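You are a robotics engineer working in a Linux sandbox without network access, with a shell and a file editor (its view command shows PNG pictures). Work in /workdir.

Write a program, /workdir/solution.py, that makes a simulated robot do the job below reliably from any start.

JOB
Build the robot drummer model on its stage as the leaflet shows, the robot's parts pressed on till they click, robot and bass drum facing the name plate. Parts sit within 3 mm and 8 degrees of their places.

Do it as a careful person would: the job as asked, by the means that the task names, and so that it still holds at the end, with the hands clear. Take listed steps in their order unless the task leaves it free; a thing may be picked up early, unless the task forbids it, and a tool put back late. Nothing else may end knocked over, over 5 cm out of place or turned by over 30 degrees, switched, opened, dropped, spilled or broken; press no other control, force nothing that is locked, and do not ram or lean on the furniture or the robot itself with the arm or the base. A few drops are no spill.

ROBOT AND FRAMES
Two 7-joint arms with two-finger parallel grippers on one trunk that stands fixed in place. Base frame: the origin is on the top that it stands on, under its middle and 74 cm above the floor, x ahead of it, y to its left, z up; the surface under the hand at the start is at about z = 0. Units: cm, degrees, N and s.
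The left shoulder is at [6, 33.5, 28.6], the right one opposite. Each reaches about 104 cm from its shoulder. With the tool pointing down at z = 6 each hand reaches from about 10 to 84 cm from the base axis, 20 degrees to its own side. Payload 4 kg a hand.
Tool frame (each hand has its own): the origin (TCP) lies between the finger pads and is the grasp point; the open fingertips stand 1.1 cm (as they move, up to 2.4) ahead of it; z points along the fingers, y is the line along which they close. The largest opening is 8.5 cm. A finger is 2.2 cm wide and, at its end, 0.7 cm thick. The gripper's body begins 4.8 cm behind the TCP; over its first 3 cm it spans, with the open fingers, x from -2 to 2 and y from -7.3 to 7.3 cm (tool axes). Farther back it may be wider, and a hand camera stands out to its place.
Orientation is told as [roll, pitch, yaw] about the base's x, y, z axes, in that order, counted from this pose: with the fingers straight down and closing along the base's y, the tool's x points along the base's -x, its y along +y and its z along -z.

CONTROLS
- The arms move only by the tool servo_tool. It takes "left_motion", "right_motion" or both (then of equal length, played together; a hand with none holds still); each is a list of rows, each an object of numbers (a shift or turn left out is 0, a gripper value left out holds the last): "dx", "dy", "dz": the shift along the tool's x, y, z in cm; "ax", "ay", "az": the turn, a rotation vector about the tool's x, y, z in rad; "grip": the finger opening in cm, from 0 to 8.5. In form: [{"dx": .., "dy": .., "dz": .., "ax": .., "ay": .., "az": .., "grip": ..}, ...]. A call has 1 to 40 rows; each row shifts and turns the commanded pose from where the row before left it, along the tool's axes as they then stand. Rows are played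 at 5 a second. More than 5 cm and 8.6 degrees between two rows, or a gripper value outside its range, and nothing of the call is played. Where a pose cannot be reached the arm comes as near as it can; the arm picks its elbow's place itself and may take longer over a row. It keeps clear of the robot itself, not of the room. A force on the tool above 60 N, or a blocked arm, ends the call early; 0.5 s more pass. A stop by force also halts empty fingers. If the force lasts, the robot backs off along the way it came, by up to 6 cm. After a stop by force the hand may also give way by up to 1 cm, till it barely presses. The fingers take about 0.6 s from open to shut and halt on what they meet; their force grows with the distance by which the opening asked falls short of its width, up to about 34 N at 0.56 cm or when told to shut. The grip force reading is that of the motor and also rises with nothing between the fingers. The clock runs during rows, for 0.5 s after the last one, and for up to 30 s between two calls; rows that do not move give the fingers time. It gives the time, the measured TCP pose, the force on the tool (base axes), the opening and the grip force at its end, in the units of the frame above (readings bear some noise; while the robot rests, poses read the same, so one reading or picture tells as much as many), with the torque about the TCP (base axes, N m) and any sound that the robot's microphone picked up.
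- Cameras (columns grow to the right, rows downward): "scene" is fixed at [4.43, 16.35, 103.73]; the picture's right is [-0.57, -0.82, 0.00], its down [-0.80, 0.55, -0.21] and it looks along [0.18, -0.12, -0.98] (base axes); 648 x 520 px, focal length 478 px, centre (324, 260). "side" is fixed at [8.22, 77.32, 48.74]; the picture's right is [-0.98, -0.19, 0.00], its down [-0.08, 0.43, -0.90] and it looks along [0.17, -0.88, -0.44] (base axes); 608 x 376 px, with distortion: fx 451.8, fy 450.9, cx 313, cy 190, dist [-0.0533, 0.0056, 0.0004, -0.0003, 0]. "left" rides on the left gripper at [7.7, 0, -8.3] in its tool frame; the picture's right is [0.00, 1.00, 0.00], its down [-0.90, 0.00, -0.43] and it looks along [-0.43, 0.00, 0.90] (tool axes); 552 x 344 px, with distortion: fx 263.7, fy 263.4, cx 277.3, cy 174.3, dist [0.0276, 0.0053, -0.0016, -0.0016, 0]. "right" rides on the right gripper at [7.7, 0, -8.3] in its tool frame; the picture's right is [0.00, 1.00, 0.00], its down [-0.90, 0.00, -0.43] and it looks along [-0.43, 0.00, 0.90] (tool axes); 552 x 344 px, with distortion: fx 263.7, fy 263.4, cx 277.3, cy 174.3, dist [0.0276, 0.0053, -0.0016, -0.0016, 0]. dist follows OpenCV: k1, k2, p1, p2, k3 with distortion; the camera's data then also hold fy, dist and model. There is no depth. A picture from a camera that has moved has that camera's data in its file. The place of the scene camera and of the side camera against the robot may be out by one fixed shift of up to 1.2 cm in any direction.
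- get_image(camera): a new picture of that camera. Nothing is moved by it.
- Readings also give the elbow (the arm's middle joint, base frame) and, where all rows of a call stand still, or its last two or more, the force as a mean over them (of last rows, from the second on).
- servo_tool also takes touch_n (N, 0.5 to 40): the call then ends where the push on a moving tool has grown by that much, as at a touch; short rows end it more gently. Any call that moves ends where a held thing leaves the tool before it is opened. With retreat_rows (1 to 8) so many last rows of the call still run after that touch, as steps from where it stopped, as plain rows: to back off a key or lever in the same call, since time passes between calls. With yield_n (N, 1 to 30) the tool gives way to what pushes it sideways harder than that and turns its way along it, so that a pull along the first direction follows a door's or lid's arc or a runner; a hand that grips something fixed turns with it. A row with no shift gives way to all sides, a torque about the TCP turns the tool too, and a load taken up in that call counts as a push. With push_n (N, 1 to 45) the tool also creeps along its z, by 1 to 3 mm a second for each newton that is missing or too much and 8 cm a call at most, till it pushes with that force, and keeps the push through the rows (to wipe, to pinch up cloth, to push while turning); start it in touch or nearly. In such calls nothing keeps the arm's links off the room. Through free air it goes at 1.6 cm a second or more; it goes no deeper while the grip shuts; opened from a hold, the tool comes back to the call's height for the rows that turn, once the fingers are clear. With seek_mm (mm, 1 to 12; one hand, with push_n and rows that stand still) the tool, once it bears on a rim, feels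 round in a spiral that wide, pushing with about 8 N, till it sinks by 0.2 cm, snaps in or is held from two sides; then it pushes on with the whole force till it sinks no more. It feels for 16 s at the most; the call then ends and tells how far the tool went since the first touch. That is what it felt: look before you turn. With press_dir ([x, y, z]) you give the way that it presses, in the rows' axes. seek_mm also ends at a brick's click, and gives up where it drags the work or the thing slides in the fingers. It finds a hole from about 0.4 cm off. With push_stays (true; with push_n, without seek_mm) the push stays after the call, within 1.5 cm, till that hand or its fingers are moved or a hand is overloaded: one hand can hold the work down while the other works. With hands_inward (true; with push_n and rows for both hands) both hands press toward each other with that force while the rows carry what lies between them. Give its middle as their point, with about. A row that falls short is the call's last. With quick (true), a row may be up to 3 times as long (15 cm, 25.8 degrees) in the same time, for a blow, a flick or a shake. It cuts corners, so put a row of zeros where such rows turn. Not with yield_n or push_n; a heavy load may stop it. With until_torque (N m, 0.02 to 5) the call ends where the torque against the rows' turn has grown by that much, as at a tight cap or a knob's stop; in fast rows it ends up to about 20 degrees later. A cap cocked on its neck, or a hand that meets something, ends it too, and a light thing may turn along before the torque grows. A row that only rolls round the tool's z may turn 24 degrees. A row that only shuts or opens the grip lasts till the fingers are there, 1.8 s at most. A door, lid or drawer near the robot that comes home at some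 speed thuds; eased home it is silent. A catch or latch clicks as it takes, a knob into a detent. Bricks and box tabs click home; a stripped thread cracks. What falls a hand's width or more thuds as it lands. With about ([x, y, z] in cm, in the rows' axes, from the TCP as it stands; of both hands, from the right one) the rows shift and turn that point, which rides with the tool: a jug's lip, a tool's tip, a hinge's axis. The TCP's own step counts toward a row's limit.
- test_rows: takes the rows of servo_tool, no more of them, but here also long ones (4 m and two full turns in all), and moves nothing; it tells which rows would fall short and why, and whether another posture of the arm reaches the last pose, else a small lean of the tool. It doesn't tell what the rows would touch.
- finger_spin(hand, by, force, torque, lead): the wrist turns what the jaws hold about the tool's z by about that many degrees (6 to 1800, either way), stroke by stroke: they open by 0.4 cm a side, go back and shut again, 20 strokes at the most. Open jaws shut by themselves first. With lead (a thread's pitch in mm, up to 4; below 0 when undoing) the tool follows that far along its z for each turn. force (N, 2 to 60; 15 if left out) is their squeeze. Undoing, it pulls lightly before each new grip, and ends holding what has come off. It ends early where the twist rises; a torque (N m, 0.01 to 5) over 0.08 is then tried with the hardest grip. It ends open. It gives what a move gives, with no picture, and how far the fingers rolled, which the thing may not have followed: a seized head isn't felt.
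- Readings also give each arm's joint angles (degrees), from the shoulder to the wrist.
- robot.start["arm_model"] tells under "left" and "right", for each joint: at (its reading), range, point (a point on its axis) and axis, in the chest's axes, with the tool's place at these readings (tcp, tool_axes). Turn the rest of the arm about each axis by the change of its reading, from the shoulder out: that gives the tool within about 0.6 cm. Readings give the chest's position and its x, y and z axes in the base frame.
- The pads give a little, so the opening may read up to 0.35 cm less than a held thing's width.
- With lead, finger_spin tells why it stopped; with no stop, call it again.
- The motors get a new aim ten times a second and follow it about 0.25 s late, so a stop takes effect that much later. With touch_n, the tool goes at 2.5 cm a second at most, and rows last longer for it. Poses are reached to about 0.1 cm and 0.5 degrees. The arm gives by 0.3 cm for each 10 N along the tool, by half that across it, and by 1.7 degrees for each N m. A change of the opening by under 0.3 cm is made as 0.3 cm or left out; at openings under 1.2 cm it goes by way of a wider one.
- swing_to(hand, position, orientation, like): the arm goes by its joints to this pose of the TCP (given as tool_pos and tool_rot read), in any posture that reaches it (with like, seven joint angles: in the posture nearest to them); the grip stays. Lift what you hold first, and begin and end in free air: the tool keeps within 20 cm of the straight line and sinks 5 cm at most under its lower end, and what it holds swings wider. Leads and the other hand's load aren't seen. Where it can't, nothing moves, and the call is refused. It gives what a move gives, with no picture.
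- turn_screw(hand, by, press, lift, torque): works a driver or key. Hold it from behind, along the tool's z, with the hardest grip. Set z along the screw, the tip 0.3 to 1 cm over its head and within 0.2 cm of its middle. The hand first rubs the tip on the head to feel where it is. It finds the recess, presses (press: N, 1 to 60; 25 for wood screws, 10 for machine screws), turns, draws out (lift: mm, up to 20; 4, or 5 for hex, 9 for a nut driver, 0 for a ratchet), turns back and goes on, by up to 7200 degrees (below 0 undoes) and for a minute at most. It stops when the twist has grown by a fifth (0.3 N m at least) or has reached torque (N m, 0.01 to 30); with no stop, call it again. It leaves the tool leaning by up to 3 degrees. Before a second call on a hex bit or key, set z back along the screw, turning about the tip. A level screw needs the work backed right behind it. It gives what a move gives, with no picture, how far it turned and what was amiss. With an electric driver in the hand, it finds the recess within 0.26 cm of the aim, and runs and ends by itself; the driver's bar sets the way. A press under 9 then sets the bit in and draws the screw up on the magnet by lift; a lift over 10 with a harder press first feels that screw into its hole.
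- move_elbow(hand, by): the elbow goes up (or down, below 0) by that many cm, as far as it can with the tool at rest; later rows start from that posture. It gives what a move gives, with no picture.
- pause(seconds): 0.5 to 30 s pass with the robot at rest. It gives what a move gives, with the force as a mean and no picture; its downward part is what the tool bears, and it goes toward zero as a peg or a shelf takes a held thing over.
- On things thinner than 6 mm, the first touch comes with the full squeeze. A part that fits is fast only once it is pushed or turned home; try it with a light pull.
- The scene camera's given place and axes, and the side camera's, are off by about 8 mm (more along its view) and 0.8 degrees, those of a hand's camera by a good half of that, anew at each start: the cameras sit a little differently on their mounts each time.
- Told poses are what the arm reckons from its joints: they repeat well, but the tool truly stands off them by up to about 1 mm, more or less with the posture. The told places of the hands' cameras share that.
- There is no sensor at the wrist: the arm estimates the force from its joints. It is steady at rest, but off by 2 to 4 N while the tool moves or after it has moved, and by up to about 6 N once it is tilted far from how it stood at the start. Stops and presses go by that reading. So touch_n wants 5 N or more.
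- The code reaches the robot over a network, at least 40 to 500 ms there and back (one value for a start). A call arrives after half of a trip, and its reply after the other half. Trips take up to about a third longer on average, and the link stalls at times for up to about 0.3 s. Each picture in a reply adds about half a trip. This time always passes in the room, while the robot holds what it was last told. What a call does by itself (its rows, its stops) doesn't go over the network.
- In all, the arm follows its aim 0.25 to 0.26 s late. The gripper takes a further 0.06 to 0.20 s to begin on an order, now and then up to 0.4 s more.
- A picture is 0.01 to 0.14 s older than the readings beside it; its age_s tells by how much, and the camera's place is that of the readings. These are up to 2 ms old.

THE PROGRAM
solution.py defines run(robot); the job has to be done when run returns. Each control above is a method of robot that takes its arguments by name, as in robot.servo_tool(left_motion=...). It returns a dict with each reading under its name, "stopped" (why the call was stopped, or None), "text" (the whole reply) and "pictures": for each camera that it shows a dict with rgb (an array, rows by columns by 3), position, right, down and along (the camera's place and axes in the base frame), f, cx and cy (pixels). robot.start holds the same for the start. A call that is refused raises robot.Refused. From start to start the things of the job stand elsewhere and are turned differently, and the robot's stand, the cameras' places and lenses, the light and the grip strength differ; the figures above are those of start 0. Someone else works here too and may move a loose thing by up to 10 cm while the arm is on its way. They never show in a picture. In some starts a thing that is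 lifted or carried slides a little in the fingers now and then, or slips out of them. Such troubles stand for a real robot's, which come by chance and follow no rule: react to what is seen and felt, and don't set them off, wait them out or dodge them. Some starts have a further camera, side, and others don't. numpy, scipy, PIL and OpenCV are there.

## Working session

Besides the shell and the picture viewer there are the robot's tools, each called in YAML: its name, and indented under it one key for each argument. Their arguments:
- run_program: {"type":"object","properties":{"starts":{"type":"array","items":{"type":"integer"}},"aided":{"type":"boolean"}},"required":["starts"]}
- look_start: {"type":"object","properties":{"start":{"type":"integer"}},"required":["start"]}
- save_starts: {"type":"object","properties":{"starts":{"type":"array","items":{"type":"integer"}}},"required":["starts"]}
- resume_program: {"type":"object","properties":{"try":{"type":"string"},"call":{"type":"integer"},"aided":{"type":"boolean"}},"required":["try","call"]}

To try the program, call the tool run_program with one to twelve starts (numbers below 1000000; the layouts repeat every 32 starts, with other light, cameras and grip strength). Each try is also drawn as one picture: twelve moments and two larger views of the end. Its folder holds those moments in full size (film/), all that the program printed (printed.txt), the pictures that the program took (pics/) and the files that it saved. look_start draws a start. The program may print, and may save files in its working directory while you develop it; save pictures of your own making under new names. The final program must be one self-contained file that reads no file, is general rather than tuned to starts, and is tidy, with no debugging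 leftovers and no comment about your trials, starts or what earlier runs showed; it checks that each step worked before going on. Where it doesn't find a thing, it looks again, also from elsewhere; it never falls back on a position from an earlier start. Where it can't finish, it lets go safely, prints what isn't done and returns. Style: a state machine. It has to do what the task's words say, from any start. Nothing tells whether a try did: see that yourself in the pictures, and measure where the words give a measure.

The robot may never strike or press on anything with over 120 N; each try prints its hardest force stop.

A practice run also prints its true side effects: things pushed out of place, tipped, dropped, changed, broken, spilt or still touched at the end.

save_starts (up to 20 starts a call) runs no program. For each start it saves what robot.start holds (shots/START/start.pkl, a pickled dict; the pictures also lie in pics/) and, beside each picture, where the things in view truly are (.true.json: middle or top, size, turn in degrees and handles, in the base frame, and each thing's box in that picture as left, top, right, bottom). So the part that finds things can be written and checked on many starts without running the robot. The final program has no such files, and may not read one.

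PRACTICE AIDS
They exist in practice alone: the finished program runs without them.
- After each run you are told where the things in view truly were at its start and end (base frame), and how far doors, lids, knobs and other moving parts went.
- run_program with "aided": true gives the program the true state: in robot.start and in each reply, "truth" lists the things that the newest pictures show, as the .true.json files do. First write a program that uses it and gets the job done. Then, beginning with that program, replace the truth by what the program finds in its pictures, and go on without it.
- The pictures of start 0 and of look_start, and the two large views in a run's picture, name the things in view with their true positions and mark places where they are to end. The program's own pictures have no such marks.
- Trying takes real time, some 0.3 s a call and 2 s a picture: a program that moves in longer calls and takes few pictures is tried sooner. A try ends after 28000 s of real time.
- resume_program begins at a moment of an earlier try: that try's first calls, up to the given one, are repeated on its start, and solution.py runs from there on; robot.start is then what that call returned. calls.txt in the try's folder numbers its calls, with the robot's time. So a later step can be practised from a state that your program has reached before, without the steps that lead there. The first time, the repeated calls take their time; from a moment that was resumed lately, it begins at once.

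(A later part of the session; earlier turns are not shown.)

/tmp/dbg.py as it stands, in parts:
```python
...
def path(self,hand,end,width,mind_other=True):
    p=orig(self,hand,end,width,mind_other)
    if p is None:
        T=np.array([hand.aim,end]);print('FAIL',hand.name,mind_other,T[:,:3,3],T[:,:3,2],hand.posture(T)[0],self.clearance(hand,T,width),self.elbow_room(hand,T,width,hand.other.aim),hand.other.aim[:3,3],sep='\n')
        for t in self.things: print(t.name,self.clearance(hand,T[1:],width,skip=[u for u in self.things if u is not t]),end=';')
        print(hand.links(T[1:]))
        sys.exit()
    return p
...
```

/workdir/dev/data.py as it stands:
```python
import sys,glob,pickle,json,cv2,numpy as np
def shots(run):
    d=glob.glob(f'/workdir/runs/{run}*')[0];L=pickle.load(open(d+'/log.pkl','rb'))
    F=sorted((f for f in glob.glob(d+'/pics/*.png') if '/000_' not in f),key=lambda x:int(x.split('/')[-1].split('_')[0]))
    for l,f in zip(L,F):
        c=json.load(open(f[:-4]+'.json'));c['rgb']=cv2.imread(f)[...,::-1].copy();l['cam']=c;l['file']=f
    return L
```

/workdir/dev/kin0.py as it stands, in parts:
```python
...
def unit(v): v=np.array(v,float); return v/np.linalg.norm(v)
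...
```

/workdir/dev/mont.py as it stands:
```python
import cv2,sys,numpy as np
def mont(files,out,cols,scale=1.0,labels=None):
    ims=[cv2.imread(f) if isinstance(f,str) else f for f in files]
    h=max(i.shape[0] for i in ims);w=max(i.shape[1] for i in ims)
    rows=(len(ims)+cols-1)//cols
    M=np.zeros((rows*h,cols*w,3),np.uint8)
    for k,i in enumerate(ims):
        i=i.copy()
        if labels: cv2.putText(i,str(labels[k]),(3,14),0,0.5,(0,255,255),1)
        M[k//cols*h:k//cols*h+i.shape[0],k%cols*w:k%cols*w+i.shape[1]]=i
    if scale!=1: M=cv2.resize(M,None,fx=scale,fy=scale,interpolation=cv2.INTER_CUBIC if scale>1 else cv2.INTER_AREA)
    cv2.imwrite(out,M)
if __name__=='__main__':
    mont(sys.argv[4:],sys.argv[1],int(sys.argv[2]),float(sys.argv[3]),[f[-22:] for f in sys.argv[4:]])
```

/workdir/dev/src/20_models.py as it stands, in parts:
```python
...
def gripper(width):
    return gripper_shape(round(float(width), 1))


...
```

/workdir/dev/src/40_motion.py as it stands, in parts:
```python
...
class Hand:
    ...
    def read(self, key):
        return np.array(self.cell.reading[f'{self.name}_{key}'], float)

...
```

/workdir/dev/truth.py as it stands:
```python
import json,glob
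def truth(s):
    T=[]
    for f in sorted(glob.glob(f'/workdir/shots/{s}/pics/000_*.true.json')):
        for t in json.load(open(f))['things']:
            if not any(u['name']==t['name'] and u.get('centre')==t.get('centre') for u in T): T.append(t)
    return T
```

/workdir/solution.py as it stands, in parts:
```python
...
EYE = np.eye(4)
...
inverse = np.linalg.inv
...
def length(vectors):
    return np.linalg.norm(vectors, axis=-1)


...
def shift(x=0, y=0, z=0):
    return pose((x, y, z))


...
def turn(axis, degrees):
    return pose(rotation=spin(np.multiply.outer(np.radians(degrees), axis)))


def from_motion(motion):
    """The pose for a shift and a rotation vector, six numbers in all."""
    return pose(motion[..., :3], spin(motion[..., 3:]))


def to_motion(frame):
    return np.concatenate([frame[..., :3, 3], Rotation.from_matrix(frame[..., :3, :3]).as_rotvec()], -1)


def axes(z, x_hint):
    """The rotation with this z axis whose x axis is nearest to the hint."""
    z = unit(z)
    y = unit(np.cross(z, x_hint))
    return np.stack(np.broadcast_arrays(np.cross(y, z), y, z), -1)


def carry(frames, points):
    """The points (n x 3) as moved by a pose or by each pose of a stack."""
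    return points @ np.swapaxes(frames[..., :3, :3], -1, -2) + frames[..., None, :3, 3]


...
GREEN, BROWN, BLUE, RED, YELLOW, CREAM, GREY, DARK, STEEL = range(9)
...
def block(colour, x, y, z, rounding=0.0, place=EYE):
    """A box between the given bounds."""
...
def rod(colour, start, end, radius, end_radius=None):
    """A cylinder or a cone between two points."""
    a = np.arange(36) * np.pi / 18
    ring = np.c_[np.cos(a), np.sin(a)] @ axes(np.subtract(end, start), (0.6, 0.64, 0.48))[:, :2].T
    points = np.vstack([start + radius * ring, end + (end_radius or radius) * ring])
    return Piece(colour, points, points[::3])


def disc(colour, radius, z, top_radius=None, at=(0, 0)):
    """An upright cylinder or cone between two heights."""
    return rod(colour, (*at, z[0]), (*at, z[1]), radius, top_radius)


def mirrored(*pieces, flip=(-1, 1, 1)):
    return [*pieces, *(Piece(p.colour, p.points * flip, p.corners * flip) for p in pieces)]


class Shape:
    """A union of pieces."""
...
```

View /workdir/tmp/a.png

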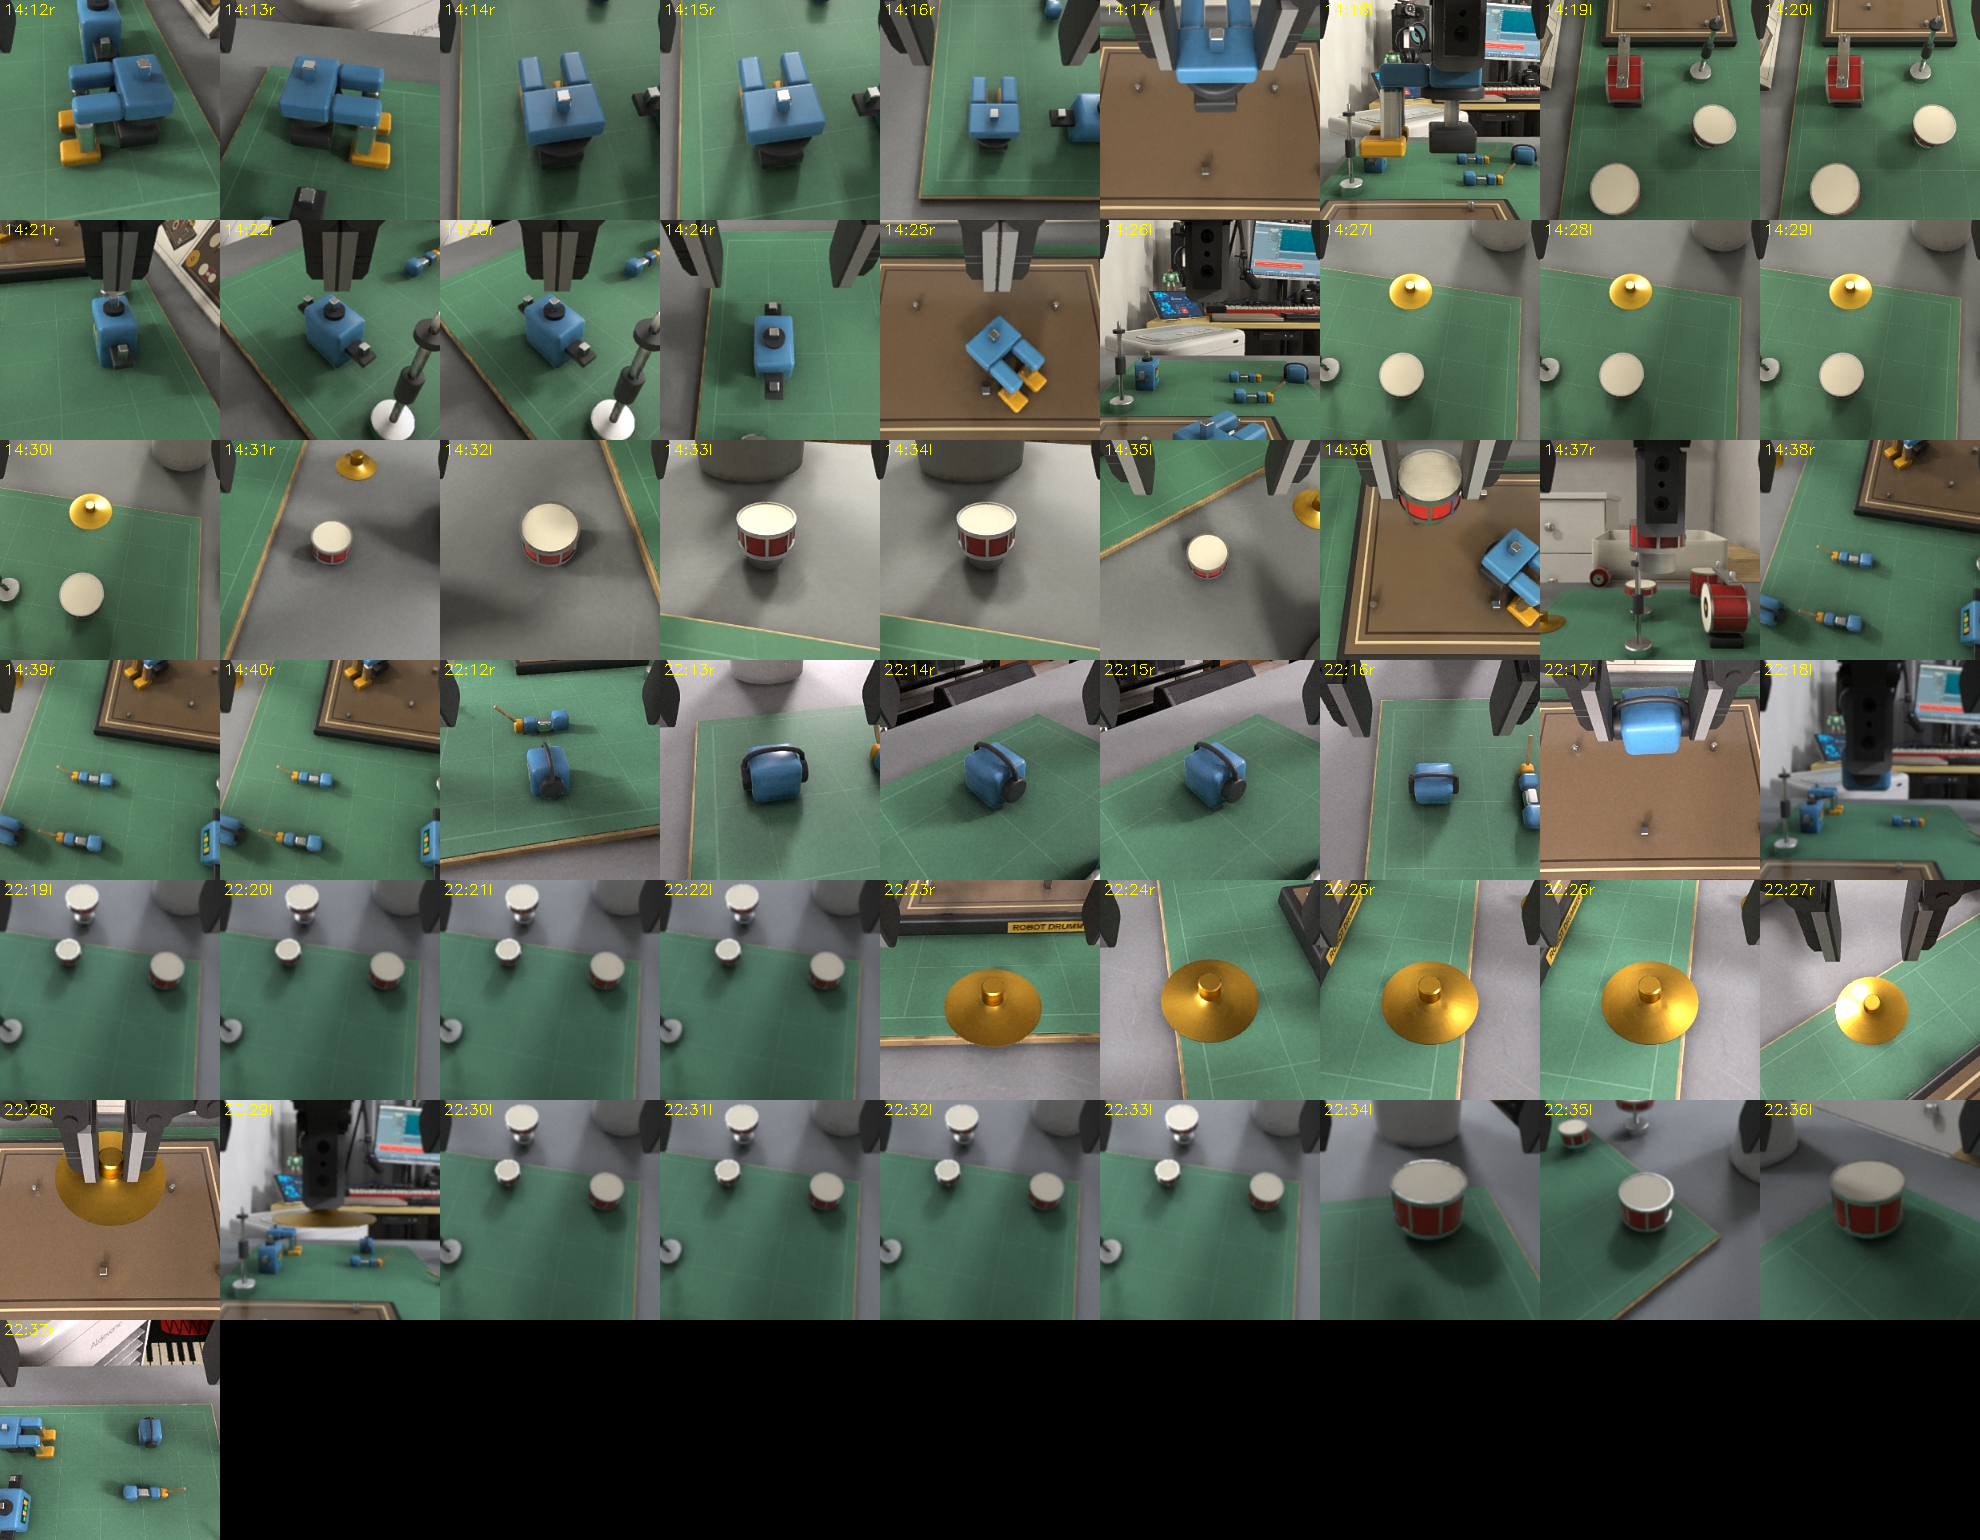

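View /workdir/tmp/b.png

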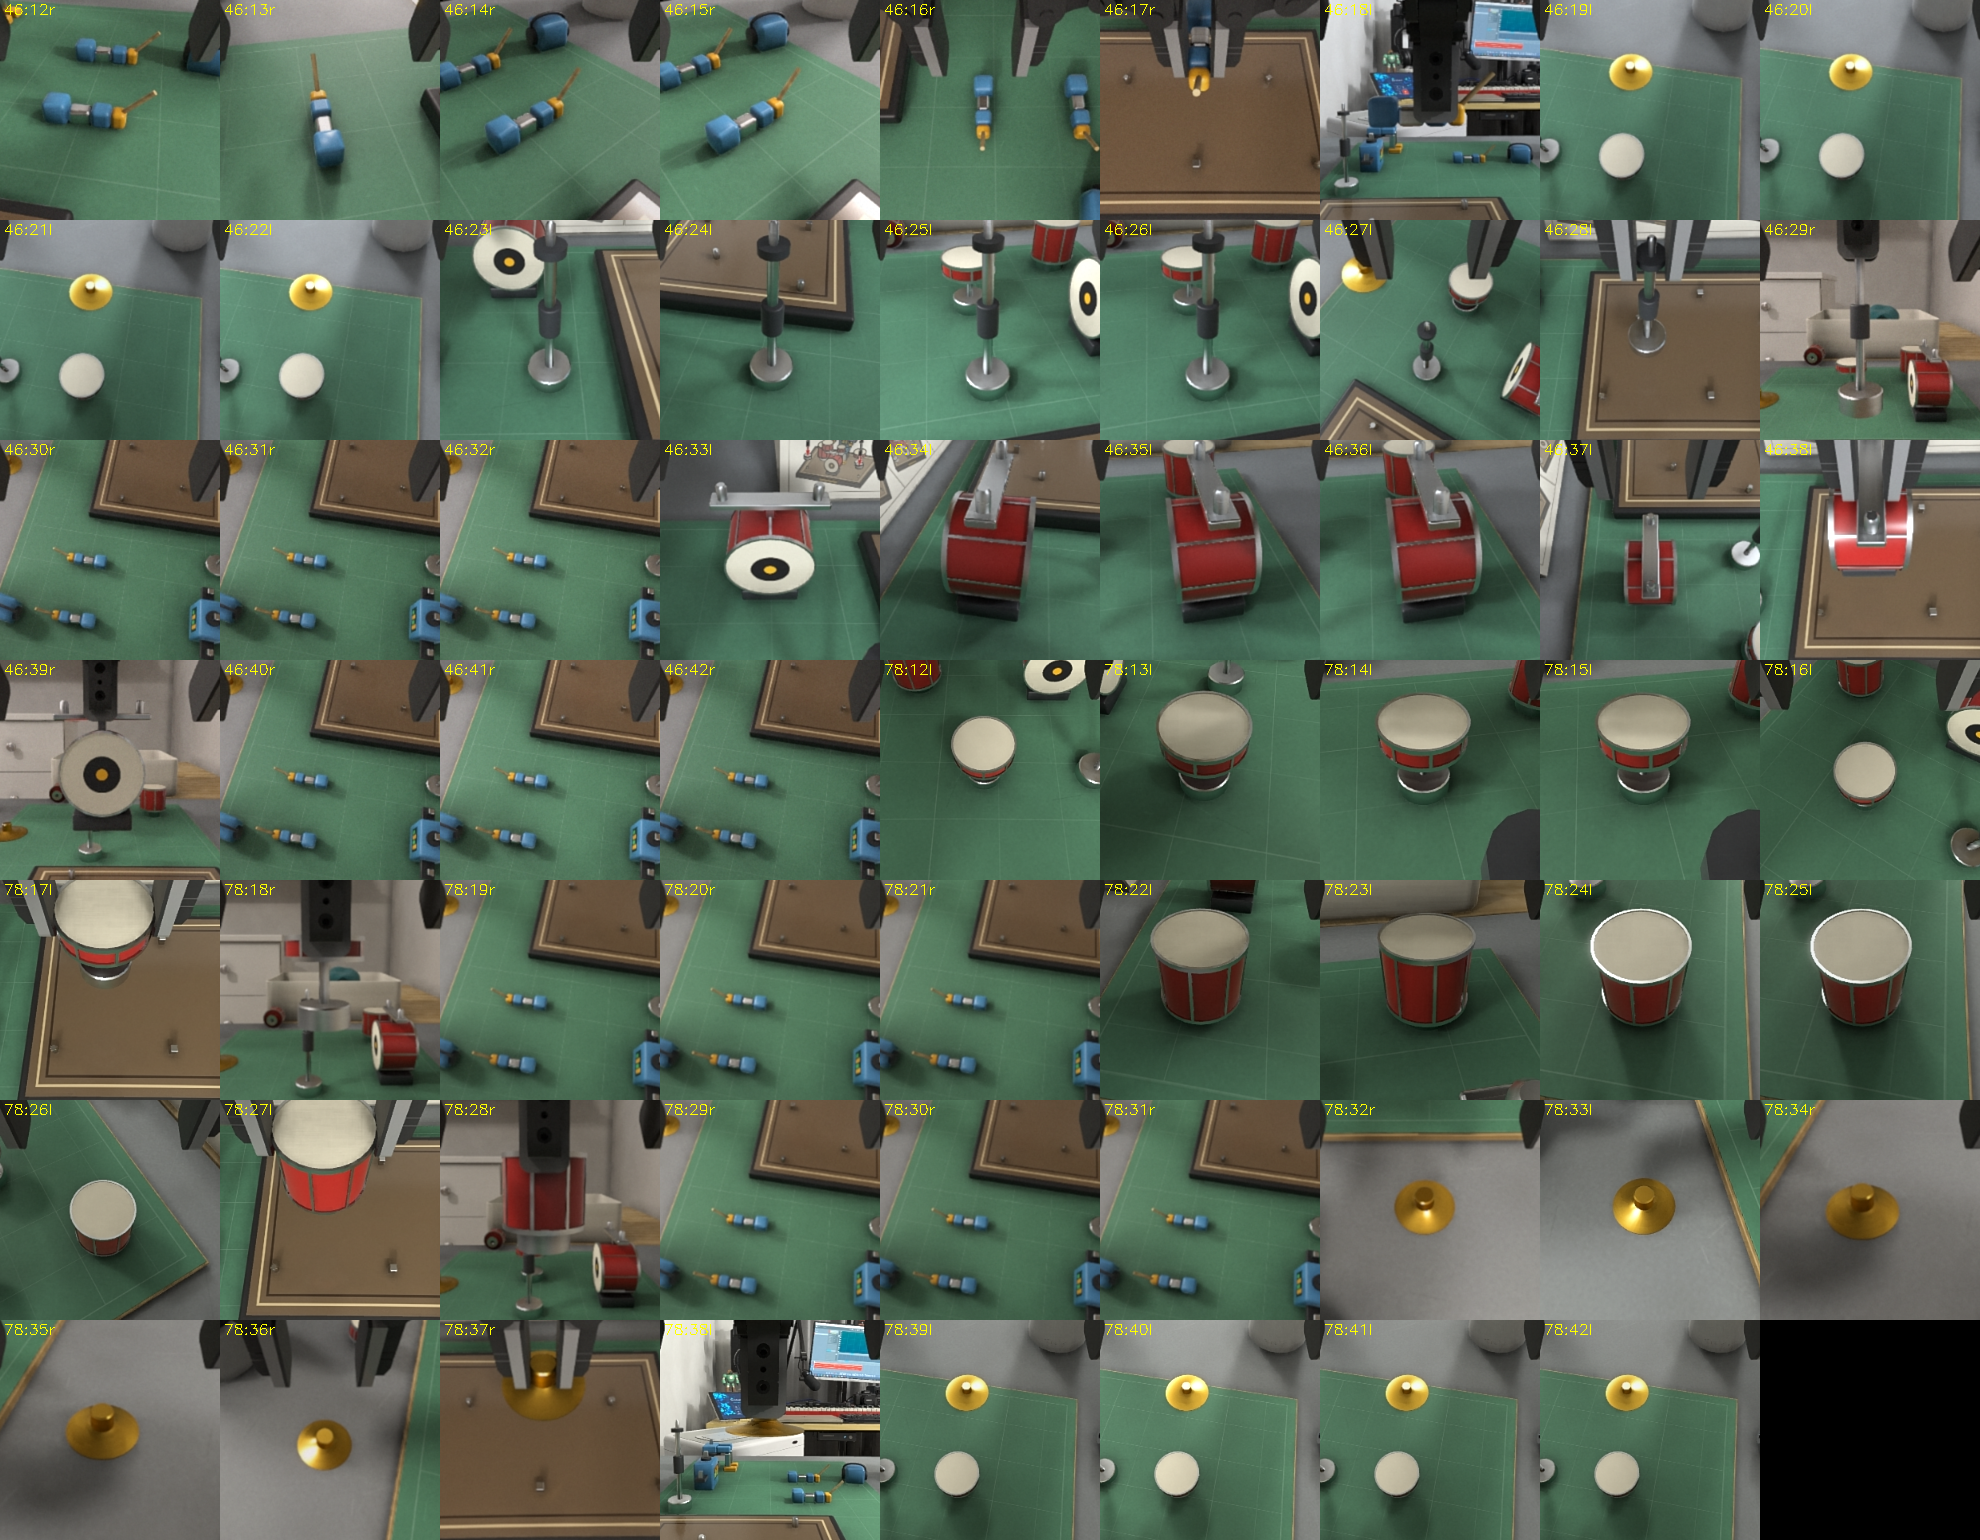

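```bash
cd /workdir; cat > dev/src/30_vision.py <<'E'
# ------------------------------------------------------------------------------------------- pictures

# Per colour class: log red/green, log blue/green and log brightness against the board, and their spreads.
PALETTE = np.array([[-0.45, -0.25, 0.0, 0.09, 0.06, 0.4],
                    [0.2, -0.25, 0.1, 0.07, 0.07, 0.3],
                    [-0.5, 0.25, 0.0, 0.2, 0.1, 0.45],
                    [0.95, -0.05, -0.3, 0.3, 0.12, 0.45],
                    [0.28, -0.9, 0.3, 0.12, 0.35, 0.45],
                    [0.04, -0.12, 0.7, 0.04, 0.05, 0.2],
                    [0.0, -0.01, 0.3, 0.05, 0.05, 0.35],
                    [0.0, 0.0, -0.7, 0.09, 0.08, 0.35]])
# How often a piece of each colour shows as each class.
SHOWS_AS = np.vstack([0.84 * np.eye(8) + 0.02, [0.14, 0.06, 0.02, 0.03, 0.02, 0.15, 0.43, 0.15]])


def camera_pose(data):
    return pose(data['position'], Rotation.from_matrix(np.array([data['right'], data['down'], data['along']]).T).as_matrix())


def tones(rgb):
    logs = np.log(np.float32(rgb) + 10)
    return np.stack([logs[..., 0] - logs[..., 1], logs[..., 2] - logs[..., 1], np.log(np.float32(rgb).mean(-1) + 10)], -1)


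class Picture:
    """A picture from a hand camera, freed of distortion, with the grippers that may hide things in it."""

    def __init__(self, hand, data, screens):
        self.hand, self.screens = hand, screens
        self.told = camera_pose(data)
        self.focal, self.middle = data['f'], np.array([data['cx'], data['cy']])
        self.size = np.array(data['rgb'].shape[1::-1])
        lens = np.array([[data['f'], 0, data['cx']], [0, data.get('fy', data['f']), data['cy']], [0, 0, 1]])
        ideal = np.array([[data['f'], 0, data['cx']], [0, data['f'], data['cy']], [0, 0, 1]])
        maps = cv2.initUndistortRectifyMap(lens, np.array(data.get('dist', [0.0] * 5)), None, ideal, self.size, cv2.CV_32FC1)
        self.rgb = cv2.remap(np.uint8(data['rgb']), *maps, cv2.INTER_CUBIC, borderMode=cv2.BORDER_REPLICATE)

    @property
    def camera(self):
        return self.told @ self.hand.mount

    def project(self, points, camera=None):
        """Pixels of the points, and whether they are in the picture."""
        camera = self.camera if camera is None else camera
        local = (points - camera[:3, 3]) @ camera[:3, :3]
        pixels = self.focal * local[..., :2] / np.maximum(local[..., 2:], 0.1) + self.middle
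        return pixels, (local[..., 2] > 3) & ((pixels > 6) & (pixels < self.size - 7)).all(-1)

    @functools.cached_property
    def contrast(self):
        return np.float32(self.rgb) @ np.float32([[0.2, 1, -0.5], [0.25, -1, -0.5], [0.15, 0, 1]])

    @functools.cached_property
    def classes(self):
        """The chance of each colour class at each pixel."""
        tone = tones(cv2.GaussianBlur(self.rgb, (3, 3), 0.6))
        board = tone[(np.abs(tone[..., :2] - PALETTE[GREEN, :2]) < (0.2, 0.15)).all(-1)]
        if len(board) > 3000:
            tone -= np.percentile(board, 50, axis=0).astype(np.float32) - np.float32(PALETTE[GREEN, :3])
        else:
            tone[..., 2] -= np.median(tone[..., 2])
        misfit = np.stack([(((tone - row[:3]) / row[3:]) ** 2).sum(-1) for row in np.float32(PALETTE)], -1)
        odds = (1 + misfit / 6) ** -4.5 / np.float32(PALETTE[:, 3:].prod(1))
        return odds / odds.sum(-1, keepdims=True)


def blocked(origin, points, solids, margin=0.1):
    """Which of the points are hidden from the origin by any of the solids (shape, pose)."""
    hidden = np.zeros(len(points), bool)
    reach, rays = length(points - origin), unit(points - origin)
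    for shape, frame in solids:
        towards = carry(frame, shape.centre[None])[0] - origin
        along = rays @ towards
        near = ~hidden & (towards @ towards - along ** 2 < shape.radius ** 2) & (along - shape.radius < reach)
        if near.any():
            hits = shape.hits(carry(inverse(frame), origin[None]), rays[near] @ frame[:3, :3], margin).min(0)
            hidden[near] = hits < reach[near] - 0.3 - 3 * margin
    return hidden


def outline(picture, camera, shape, frame, solids):
    """Points on the visible edges of a shape: places, outward normals and the colours inside and outside."""
    eye = carry(inverse(frame), camera[None, :3, 3])[0]
    points, tangents, owners = [], [], []
    for index, piece in enumerate(shape.pieces):
        heights = piece.planes @ np.r_[eye, 1]
        if heights.max() < 0.5:
            continue
        local = (piece.points - eye) @ axes(-piece.planes[heights.argmax(), :3], (0.6, 0.64, 0.48))
        ring = piece.points[cv2.convexHull(np.float32(local[:, :2] / local[:, 2:]), returnPoints=False)[:, 0]]
        sides = np.roll(ring, -1, 0) - ring
        sight = ring + sides / 2 - eye
        spans = length(np.cross(sides, sight)) / length(sight) ** 2 * picture.focal
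        ends = np.cumsum(spans)
        marks = np.arange(1.3, ends[-1], max(2.5, ends[-1] / 240))
        side = np.searchsorted(ends, marks)
        points.append(ring[side] + sides[side] * (1 - (ends[side] - marks) / spans[side])[:, None])
        tangents.append(sides[side])
        owners.append(np.full(len(side), index))
    points, tangents, owners = (np.concatenate(values) for values in (points, tangents, owners))
    keep = picture.project(carry(frame, points), camera)[1]
    points, tangents, owners = points[keep], tangents[keep], owners[keep]
    reach, rays = length(points - eye), unit(points - eye)
    normals = unit(np.cross(tangents, rays))
    front, beside = (shape.hits(eye, rays + pixels / picture.focal * normals) for pixels in (0, 1.5))
    front[owners, np.arange(len(owners))] = beside[owners, np.arange(len(owners))] = np.inf
    inside = shape.colours[owners]
    outside = np.where(np.isfinite(beside.min(0)), shape.colours[beside.argmin(0)], -1)
    keep = (front.min(0) > reach - 0.06) & (inside != outside)
    points, normals = carry(frame, points), normals @ frame[:3, :3].T
    keep[keep] = ~blocked(camera[:3, 3], points[keep], solids)
    return points[keep], normals[keep], inside[keep], outside[keep]


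def find_edges(picture, pixels, normals, inside, outside, reach):
    """Searches along each normal for the edge between the two colours: offsets in pixels, and their weights."""
    steps = np.arange(-reach - 3, reach + 3.1, 0.5)
    grid = np.float32(pixels[:, None] + steps[:, None] * normals[:, None])
    profile = cv2.remap(picture.contrast, grid, None, cv2.INTER_CUBIC, borderMode=cv2.BORDER_REPLICATE)
    slope = length(ndimage.gaussian_filter1d(profile, 1.3, axis=1, order=1)) * 2
    column, row = np.clip(np.int32(grid + 0.5), 0, picture.size - 1).transpose(2, 0, 1)
    inner = SHOWS_AS[inside]
    outer = np.where(outside[:, None] < 0, (1 - inner) / 7, SHOWS_AS[outside])
    belongs = np.einsum('isk,ik->is', picture.classes[row, column], inner / (inner + outer))
    fall = ndimage.correlate1d(belongs, np.array([1, 1, 2, 2, 1, 0, -1, -2, -2, -1, -1]) / 7, axis=1)
    peak = (slope >= np.roll(slope, 1, 1)) & (slope > np.roll(slope, -1, 1)) & (np.abs(steps) <= reach)
    merit = peak * slope / (slope + 6) * np.maximum(0.12 + fall, 0.01)
    best = np.clip((merit / (1 + (steps / reach) ** 2)).argmax(1), 1, len(steps) - 2)
    each = np.arange(len(best))
    before, at, after = (slope[each, best + k] for k in (-1, 0, 1))
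    offsets = steps[best] + 0.25 * np.clip((before - after) / (before - 2 * at + after - 1e-6), -1, 1)
    return offsets, np.minimum(merit[each, best] * 2.5, 1)


class Guess:
    """A frame that the pictures are to settle, with how far (cm, degrees) it may be from its first pose."""

    def __init__(self, first, shifts, turns, parent=None):
        self.parent = parent
        self.first = inverse(parent.pose) @ first if parent else first
        self.spread = np.r_[np.ones(3) * shifts, np.ones(3) * np.radians(turns)]
        self.change = EYE

    @property
    def pose(self):
        return (self.parent.pose if self.parent else EYE) @ self.first @ self.change


def settle(models, pictures, solids, reaches=(6, 4, 3, 2), mounts=None):
    """Moves the guesses till the edges of the models (shape, guess, offset) lie on those in the pictures.

    Each picture's camera may give a little, and with mounts (a guess for each hand) the cameras' mounts too.
    Returns, for each model and picture, the share of edge points that were found and their number.
    """
    wobbles = [Guess(EYE, 0.06, 0.12) for _ in pictures]
    guesses = [guess for _, guess, _ in models] + wobbles + list((mounts or {}).values())
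    columns = {guess: slice(6 * i, 6 * i + 6) for i, guess in enumerate(guesses)}
    firmness = np.concatenate([guess.spread for guess in guesses]) ** -2.0
    found, counts = np.zeros((2, len(models), len(pictures)))

    def lever(frame, points, pulls):
        pulls = pulls @ frame[:3, :3]
        return np.c_[pulls, np.cross(carry(inverse(frame), points), pulls)]

    for reach in reaches:
        rows, gaps, weights = [np.zeros((0, len(firmness)))], [[]], [[]]
        placed = [(shape, guess.pose @ offset) for shape, guess, offset in models]
        for (m, (shape, guess, _)), (p, picture) in itertools.product(enumerate(models), enumerate(pictures)):
            camera = picture.camera @ (mounts[picture.hand].pose if mounts else EYE) @ wobbles[p].pose
            others = [*solids, *picture.screens, *placed[:m], *placed[m + 1:]]
            points, normals, inside, outside = outline(picture, camera, *placed[m], others)
            found[m, p], counts[m, p] = 0, len(points)
            if not len(points):
                continue
            flat = (normals @ camera[:3, :3])[:, :2]
            offsets, weight = find_edges(picture, picture.project(points, camera)[0], unit(flat), inside, outside, reach)
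            pulls = normals * (picture.focal / ((points - camera[:3, 3]) @ camera[:3, 2]) / length(flat))[:, None]
            row = np.zeros((len(points), len(firmness)))
            for moved in filter(None, (guess, guess.parent)):
                row[:, columns[moved]] = lever(moved.pose, points, pulls)
            for moved in filter(None, (wobbles[p], mounts and mounts[picture.hand])):
                row[:, columns[moved]] = -lever(camera, points, pulls)
            rows.append(row), gaps.append(offsets), weights.append(weight)
            found[m, p] = np.mean(weight * (np.abs(offsets) < 1.2))
        rows, gaps, weights = np.vstack(rows), np.concatenate(gaps), np.concatenate(weights)
        changes = np.concatenate([to_motion(guess.change) for guess in guesses])
        step, scale = np.zeros(len(firmness)), reach
        for _ in range(4):
            weighted = rows.T * weights / (1 + ((gaps - rows @ step) / scale) ** 2)
            step = np.linalg.solve(weighted @ rows + np.diag(firmness), weighted @ gaps - firmness * changes)
            scale = max(scale / 2, reach / 4)
        for guess, span in columns.items():
            guess.change = guess.change @ from_motion(step[span])
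    return found, counts


E
cat > dev/src/21_parts.py <<'E'
def drum(radius, bottom, top, foot):
    return Shape(disc(RED, radius - 0.06, (bottom - 0.02, top - 0.1)),
                 disc(STEEL, radius, (bottom, bottom + 0.3)),
                 disc(STEEL, radius, (top - 0.3, top - 0.03)),
                 disc(CREAM, radius - 0.12, (top - 0.1, top)), *foot)


def legs():
    return Shape(block(BLUE, (-1.8, 1.8), (-1.2, 1.2), (3.5, 4.7), 0.2),
                 block(STEEL, (-0.3, 0.3), (-0.3, 0.3), (4.7, 5.5)),
                 block(DARK, (-1.3, 1.3), (-1.3, 1.3), (0, 1.2), 0.15),
                 disc(DARK, 1.7, (3.0, 3.5)),
                 disc(STEEL, 0.4, (1.2, 3.0)),
                 *mirrored(block(BLUE, (0.5, 1.7), (-3.6, -1.15), (3.55, 4.65), 0.2),
                           block(STEEL, (0.7, 1.5), (-3.5, -2.7), (0.7, 3.55), 0.15),
                           block(YELLOW, (0.5, 1.7), (-4.4, -2.4), (0, 0.8), 0.2)))


def torso():
    return Shape(block(BLUE, (-2.1, 2.1), (-1.4, 1.4), (0, 4.1), 0.25),
                 block(DARK, (-1.3, 1.3), (-1.43, -1.3), (1.2, 3.1)),
                 disc(DARK, 0.8, (4.1, 4.5)),
                 block(STEEL, (-0.3, 0.3), (-0.3, 0.3), (4.5, 5.3)),
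                 *mirrored(block(DARK, (2.1, 3.9), (-0.7, 0.7), (2.0, 2.5), 0.05),
                           block(STEEL, (2.8, 3.4), (-0.3, 0.3), (2.5, 3.3))))


def arm():
    return Shape(block(BLUE, (-0.75, 0.75), (-0.75, 0.75), (0, 1.5), 0.3),
                 block(STEEL, (-0.45, 0.45), (-2.1, -0.7), (0, 1.0), 0.2),
                 block(BLUE, (-0.6, 0.6), (-3.3, -2.1), (0, 1.2), 0.25),
                 block(YELLOW, (-0.5, 0.5), (-4.2, -3.3), (0, 1.1), 0.25),
                 rod(YELLOW, (0, -3.8, 0.9), (0, -5.8, 2.8), 0.15))


def head():
    return Shape(block(BLUE, (-1.5, 1.5), (-1.3, 1.3), (0, 2.3), 0.4),
                 block(DARK, (-1.15, 1.15), (-1.33, -1.2), (0.4, 1.9)),
                 block(DARK, (-1.1, 1.1), (-0.15, 0.15), (2.3, 2.5)),
                 *mirrored(rod(DARK, (1.5, 0, 1.1), (1.9, 0, 1.1), 0.65),
                           rod(DARK, (1.75, 0, 1.7), (1.15, 0, 2.4), 0.14),
                           rod(YELLOW, (0.55, -1.3, 1.35), (0.55, -1.36, 1.35), 0.3)))


def bass():
    return Shape(block(DARK, (-2.2, 2.2), (-1.8, 1.8), (0, 1.2), 0.1),
                 rod(RED, (0, -1.9, 4.2), (0, 2.02, 4.2), 3.0),
                 rod(STEEL, (0, -1.97, 4.2), (0, -1.7, 4.2), 3.1),
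                 rod(STEEL, (0, 1.7, 4.2), (0, 1.99, 4.2), 3.1),
                 rod(CREAM, (0, -2.0, 4.2), (0, -1.9, 4.2), 2.9),
                 rod(DARK, (0, -2.02, 4.2), (0, -1.9, 4.2), 1.35),
                 rod(YELLOW, (0, -2.04, 4.2), (0, -1.9, 4.2), 0.45),
                 block(STEEL, (-3.3, 3.3), (-0.6, 0.6), (7.5, 7.8)),
                 *mirrored(disc(STEEL, 0.3, (7.8, 8.7), 0.22, (2.7, 0))))


def stand():
    return Shape(disc(STEEL, 1.4, (0, 1.2)),
                 disc(STEEL, 0.25, (1.2, 10.8)),
                 disc(DARK, 0.5, (4.6, 6.5)),
                 disc(DARK, 0.7, (9.3, 9.9)))


def cymbal(radius):
    return Shape(disc(YELLOW, radius, (0.03, 0.7), 0.65), disc(YELLOW, 0.65, (0.6, 1.6)))


def stage():
    def border(colour, x, y, half, z):
        return [*mirrored(block(colour, (x - half, x + half), (-y, y), (1.5, z))),
                *mirrored(block(colour, (-x, x), (y - half, y + half), (1.5, z)), flip=(1, -1, 1))]

    squares = [block(STEEL, (-0.3, 0.3), (y - 0.3, y + 0.3), (1.6, 2.5)) for y in (5.8, -5.2)]
    rounds = mirrored(*(disc(STEEL, 0.3, (1.6, 2.5), 0.25, at) for at in ((6.6, 2.8), (9.8, -5.2))))
    return Shape(block(DARK, (-12.5, 12.5), (-9.5, 9.5), (0, 1.58), 0.2),
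                 block(BROWN, (-11.8, 11.8), (-8.8, 8.8), (1.5, 1.6)),
                 block(YELLOW, (-4, 4), (-9.52, -9.4), (0.25, 1.35)),
                 *border(YELLOW, 11.0, 8.0, 0.13, 1.61), *squares, *rounds)


E
cat > dev/dv.py <<'E'
import sys,time; sys.path[:0]=['/workdir','/workdir/dev']
import glob,re,types,pickle
import numpy as np,cv2
np.set_printoptions(precision=2,suppress=True,linewidth=170)
S=types.ModuleType('S');exec(compile(''.join(open(f).read() for f in sorted(glob.glob('/workdir/dev/src/[0-9]*.py'))),'/workdir/tmp/lib.py','exec'),S.__dict__)
open('/workdir/tmp/lib.py','w').write(''.join(open(f).read() for f in sorted(glob.glob('/workdir/dev/src/[0-9]*.py'))))
from data import shots
from mont import mont
from truth import truth
class H:
    def __init__(s,n): s.name=n;s.mount=np.eye(4)
def pics(run):
    hands={n:H(n) for n in ('left','right')};L=shots(run)
    for l in L:
        l['pic']=S.Picture(hands[l['hand']],l['cam'],[(S.gripper(l['widths'][n]),l['tools'][n]) for n in hands])
    return L,hands
COL=[(0,255,0),(0,128,255),(255,255,0),(255,0,255),(0,0,255),(0,255,255),(255,255,255),(0,255,0),(0,100,255)]
def draw(pic,placed,centre=None,size=110,scale=4,solids=(),rot=True):
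    cam=pic.camera
    if centre is None: centre=pic.project(S.carry(placed[0][1],placed[0][0].centre[None]))[0][0]
    M=np.array([[scale,0,scale*(size/2-centre[0])],[0,scale,scale*(size/2-centre[1])]],float)
    im=cv2.warpAffine((255*(pic.rgb[...,::-1]/255.)**.8).astype(np.uint8),M,(int(size*scale),int(size*scale)),flags=cv2.INTER_CUBIC)
    for i,(sh,fr) in enumerate(placed):
        P,N,a,b=S.outline(pic,cam,sh,fr,[*solids,*pic.screens,*placed[:i],*placed[i+1:]])
        if not len(P): continue
        uv=pic.project(P)[0]@M[:,:2].T+M[:,2]
        for q,c in zip(uv,a): cv2.circle(im,(int(q[0]*16),int(q[1]*16)),16,COL[c],-1,cv2.LINE_AA,4)
    return cv2.rotate(im,cv2.ROTATE_180) if rot else im
def calibrate(L,hands,T0,shape,reaches=(14,10,7,5,3,2,2)):
    g=S.Guess(T0,(1,1,.5),(.2,.2,3));m={h:S.Guess(S.EYE,.6,.6) for h in hands.values()}
    P=[l['pic'] for l in L]
    f,c=S.settle([(shape,g,S.EYE)],P,[],reaches,m)
    for h in m: h.mount=h.mount@m[h].pose
    return g.pose,f
def mo(T):
    v=S.to_motion(T);return np.r_[v[:3],np.degrees(v[3:])]
E
cat > /tmp/t1.py <<'E'
from dv import *
st=S.stage();T0=S.shift(37.3,-2.5,.9)@S.turn(S.Z,-90)
for r in ('013_start14','013_start46','013_start78','013_start22'):
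    L,hands=pics(r);t=time.time();T,f=calibrate([l for l in L if l['tag']=='stage'],hands,T0,st)
    print(r,mo(S.inverse(T0)@T),mo(hands['left'].mount),mo(hands['right'].mount),f,time.time()-t)
mont([draw(L[i]['pic'],[(st,T)],size=300,scale=3) for i in (0,7)]+[cv2.resize(np.uint8(L[i]['pic'].classes@np.array([(0,200,0),(40,80,130),(255,100,0),(0,0,255),(0,220,255),(200,255,255),(130,130,130),(0,0,0)])),(900,560)) for i in (0,7)],'tmp/a.png',2,1)
E
cd /workdir; PYTHONPATH=dev python3 /tmp/t1.py
```

```text
Traceback (most recent call last):
  File "/tmp/t1.py", line 1, in <module>
    from dv import *
  File "/workdir/dev/dv.py", line 3, in <module>
    import numpy as np,cv2
ModuleNotFoundError: No module named 'cv2'
```

View /workdir/tmp/a.png

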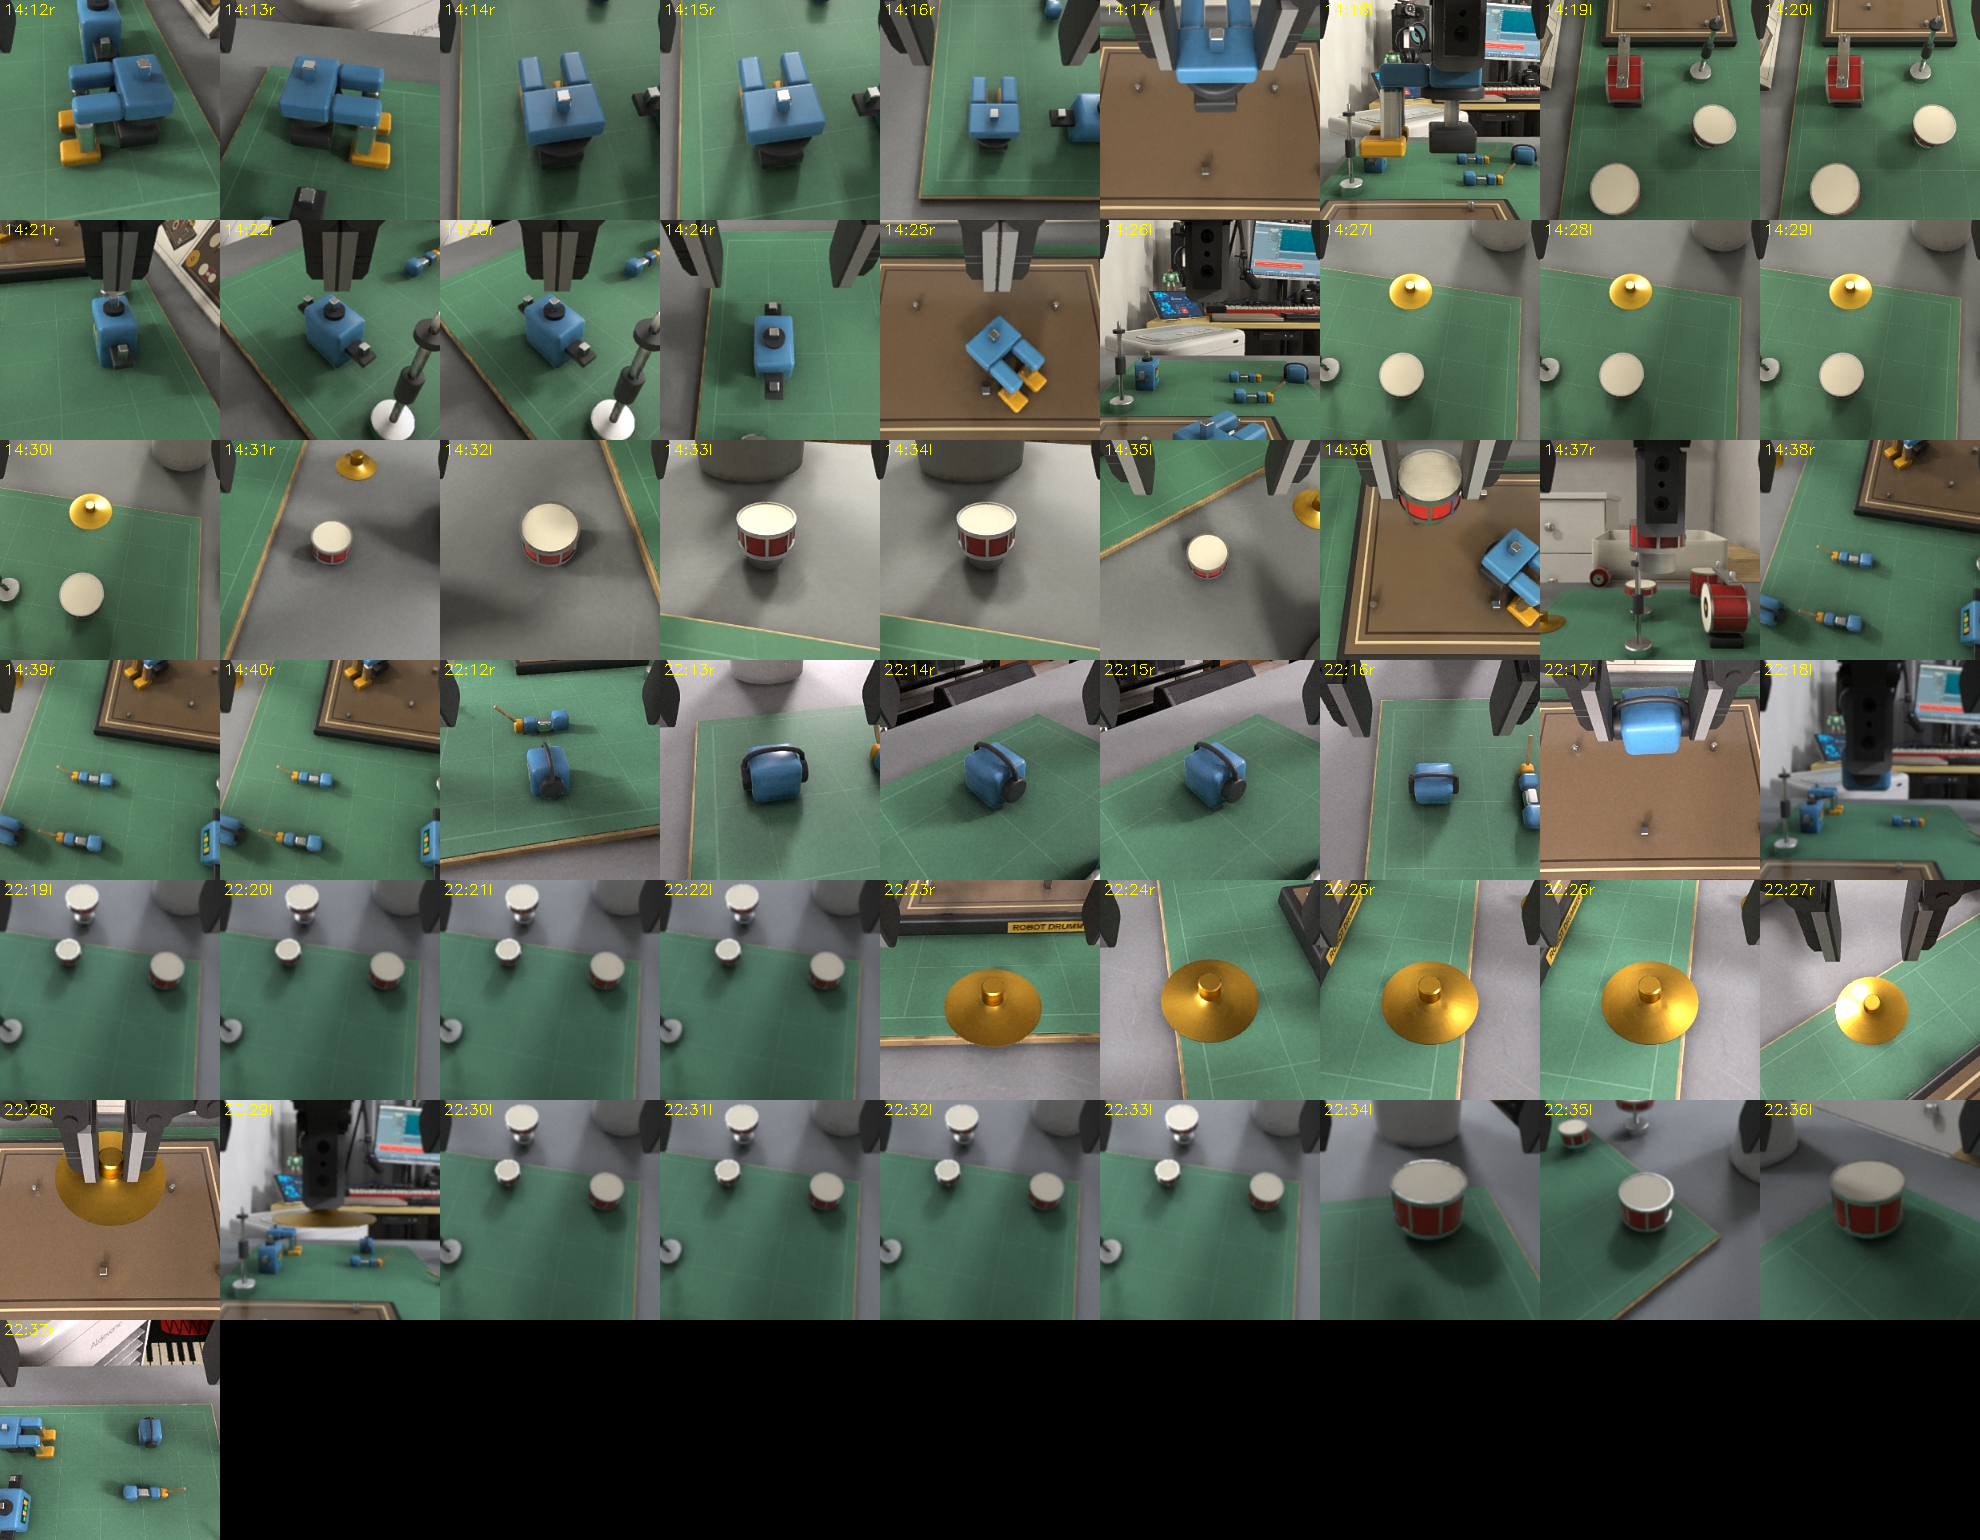

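```bash
cd /workdir; echo $PYTHONPATH; cat > dev/py <<'E'
#!/bin/bash
cd /workdir; OPENBLAS_NUM_THREADS=1 PYTHONPATH=$PYTHONPATH:/workdir/dev exec python3 "$@"
E
chmod +x dev/py; dev/py /tmp/t1.py
```

```text
013_start14 [-0.04 -0.02 -0.17  0.01  0.03 -0.01] [ 0.1  -0.57  1.    0.06 -0.08 -0.19] [ 0.46  0.04  0.98  0.65 -0.24  0.05] [[0.74 0.65 0.83 0.68 0.86 0.71 0.8  0.65 0.86 0.76 0.9  0.8 ]] 1.6962196826934814
013_start46 [-0.03 -0.08  0.13  0.1   0.05  0.11] [ 0.21 -0.44  0.81  0.14 -0.31  0.07] [-0.46  0.15 -0.74  0.5   0.01 -0.04] [[0.76 0.65 0.83 0.69 0.87 0.7  0.8  0.6  0.8  0.71 0.83 0.69]] 1.4884417057037354
013_start78 [ 0.04 -0.   -0.09  0.1  -0.01  0.07] [-0.14 -0.65  0.88 -0.15 -0.21 -0.32] [-0.14 -0.36  0.43 -0.37 -0.39  0.38] [[0.67 0.54 0.76 0.64 0.8  0.61 0.77 0.64 0.81 0.73 0.89 0.78]] 1.460254192352295
013_start22 [-0.02 -0.01  0.01  0.11 -0.    0.04] [-0.23 -0.19  0.    0.18  0.34 -0.59] [ 0.13  0.27 -0.33 -0.23  0.04  0.66] [[0.77 0.7  0.88 0.72 0.91 0.8  0.56 0.54 0.66 0.6  0.71 0.54]] 1.498763084411621
```

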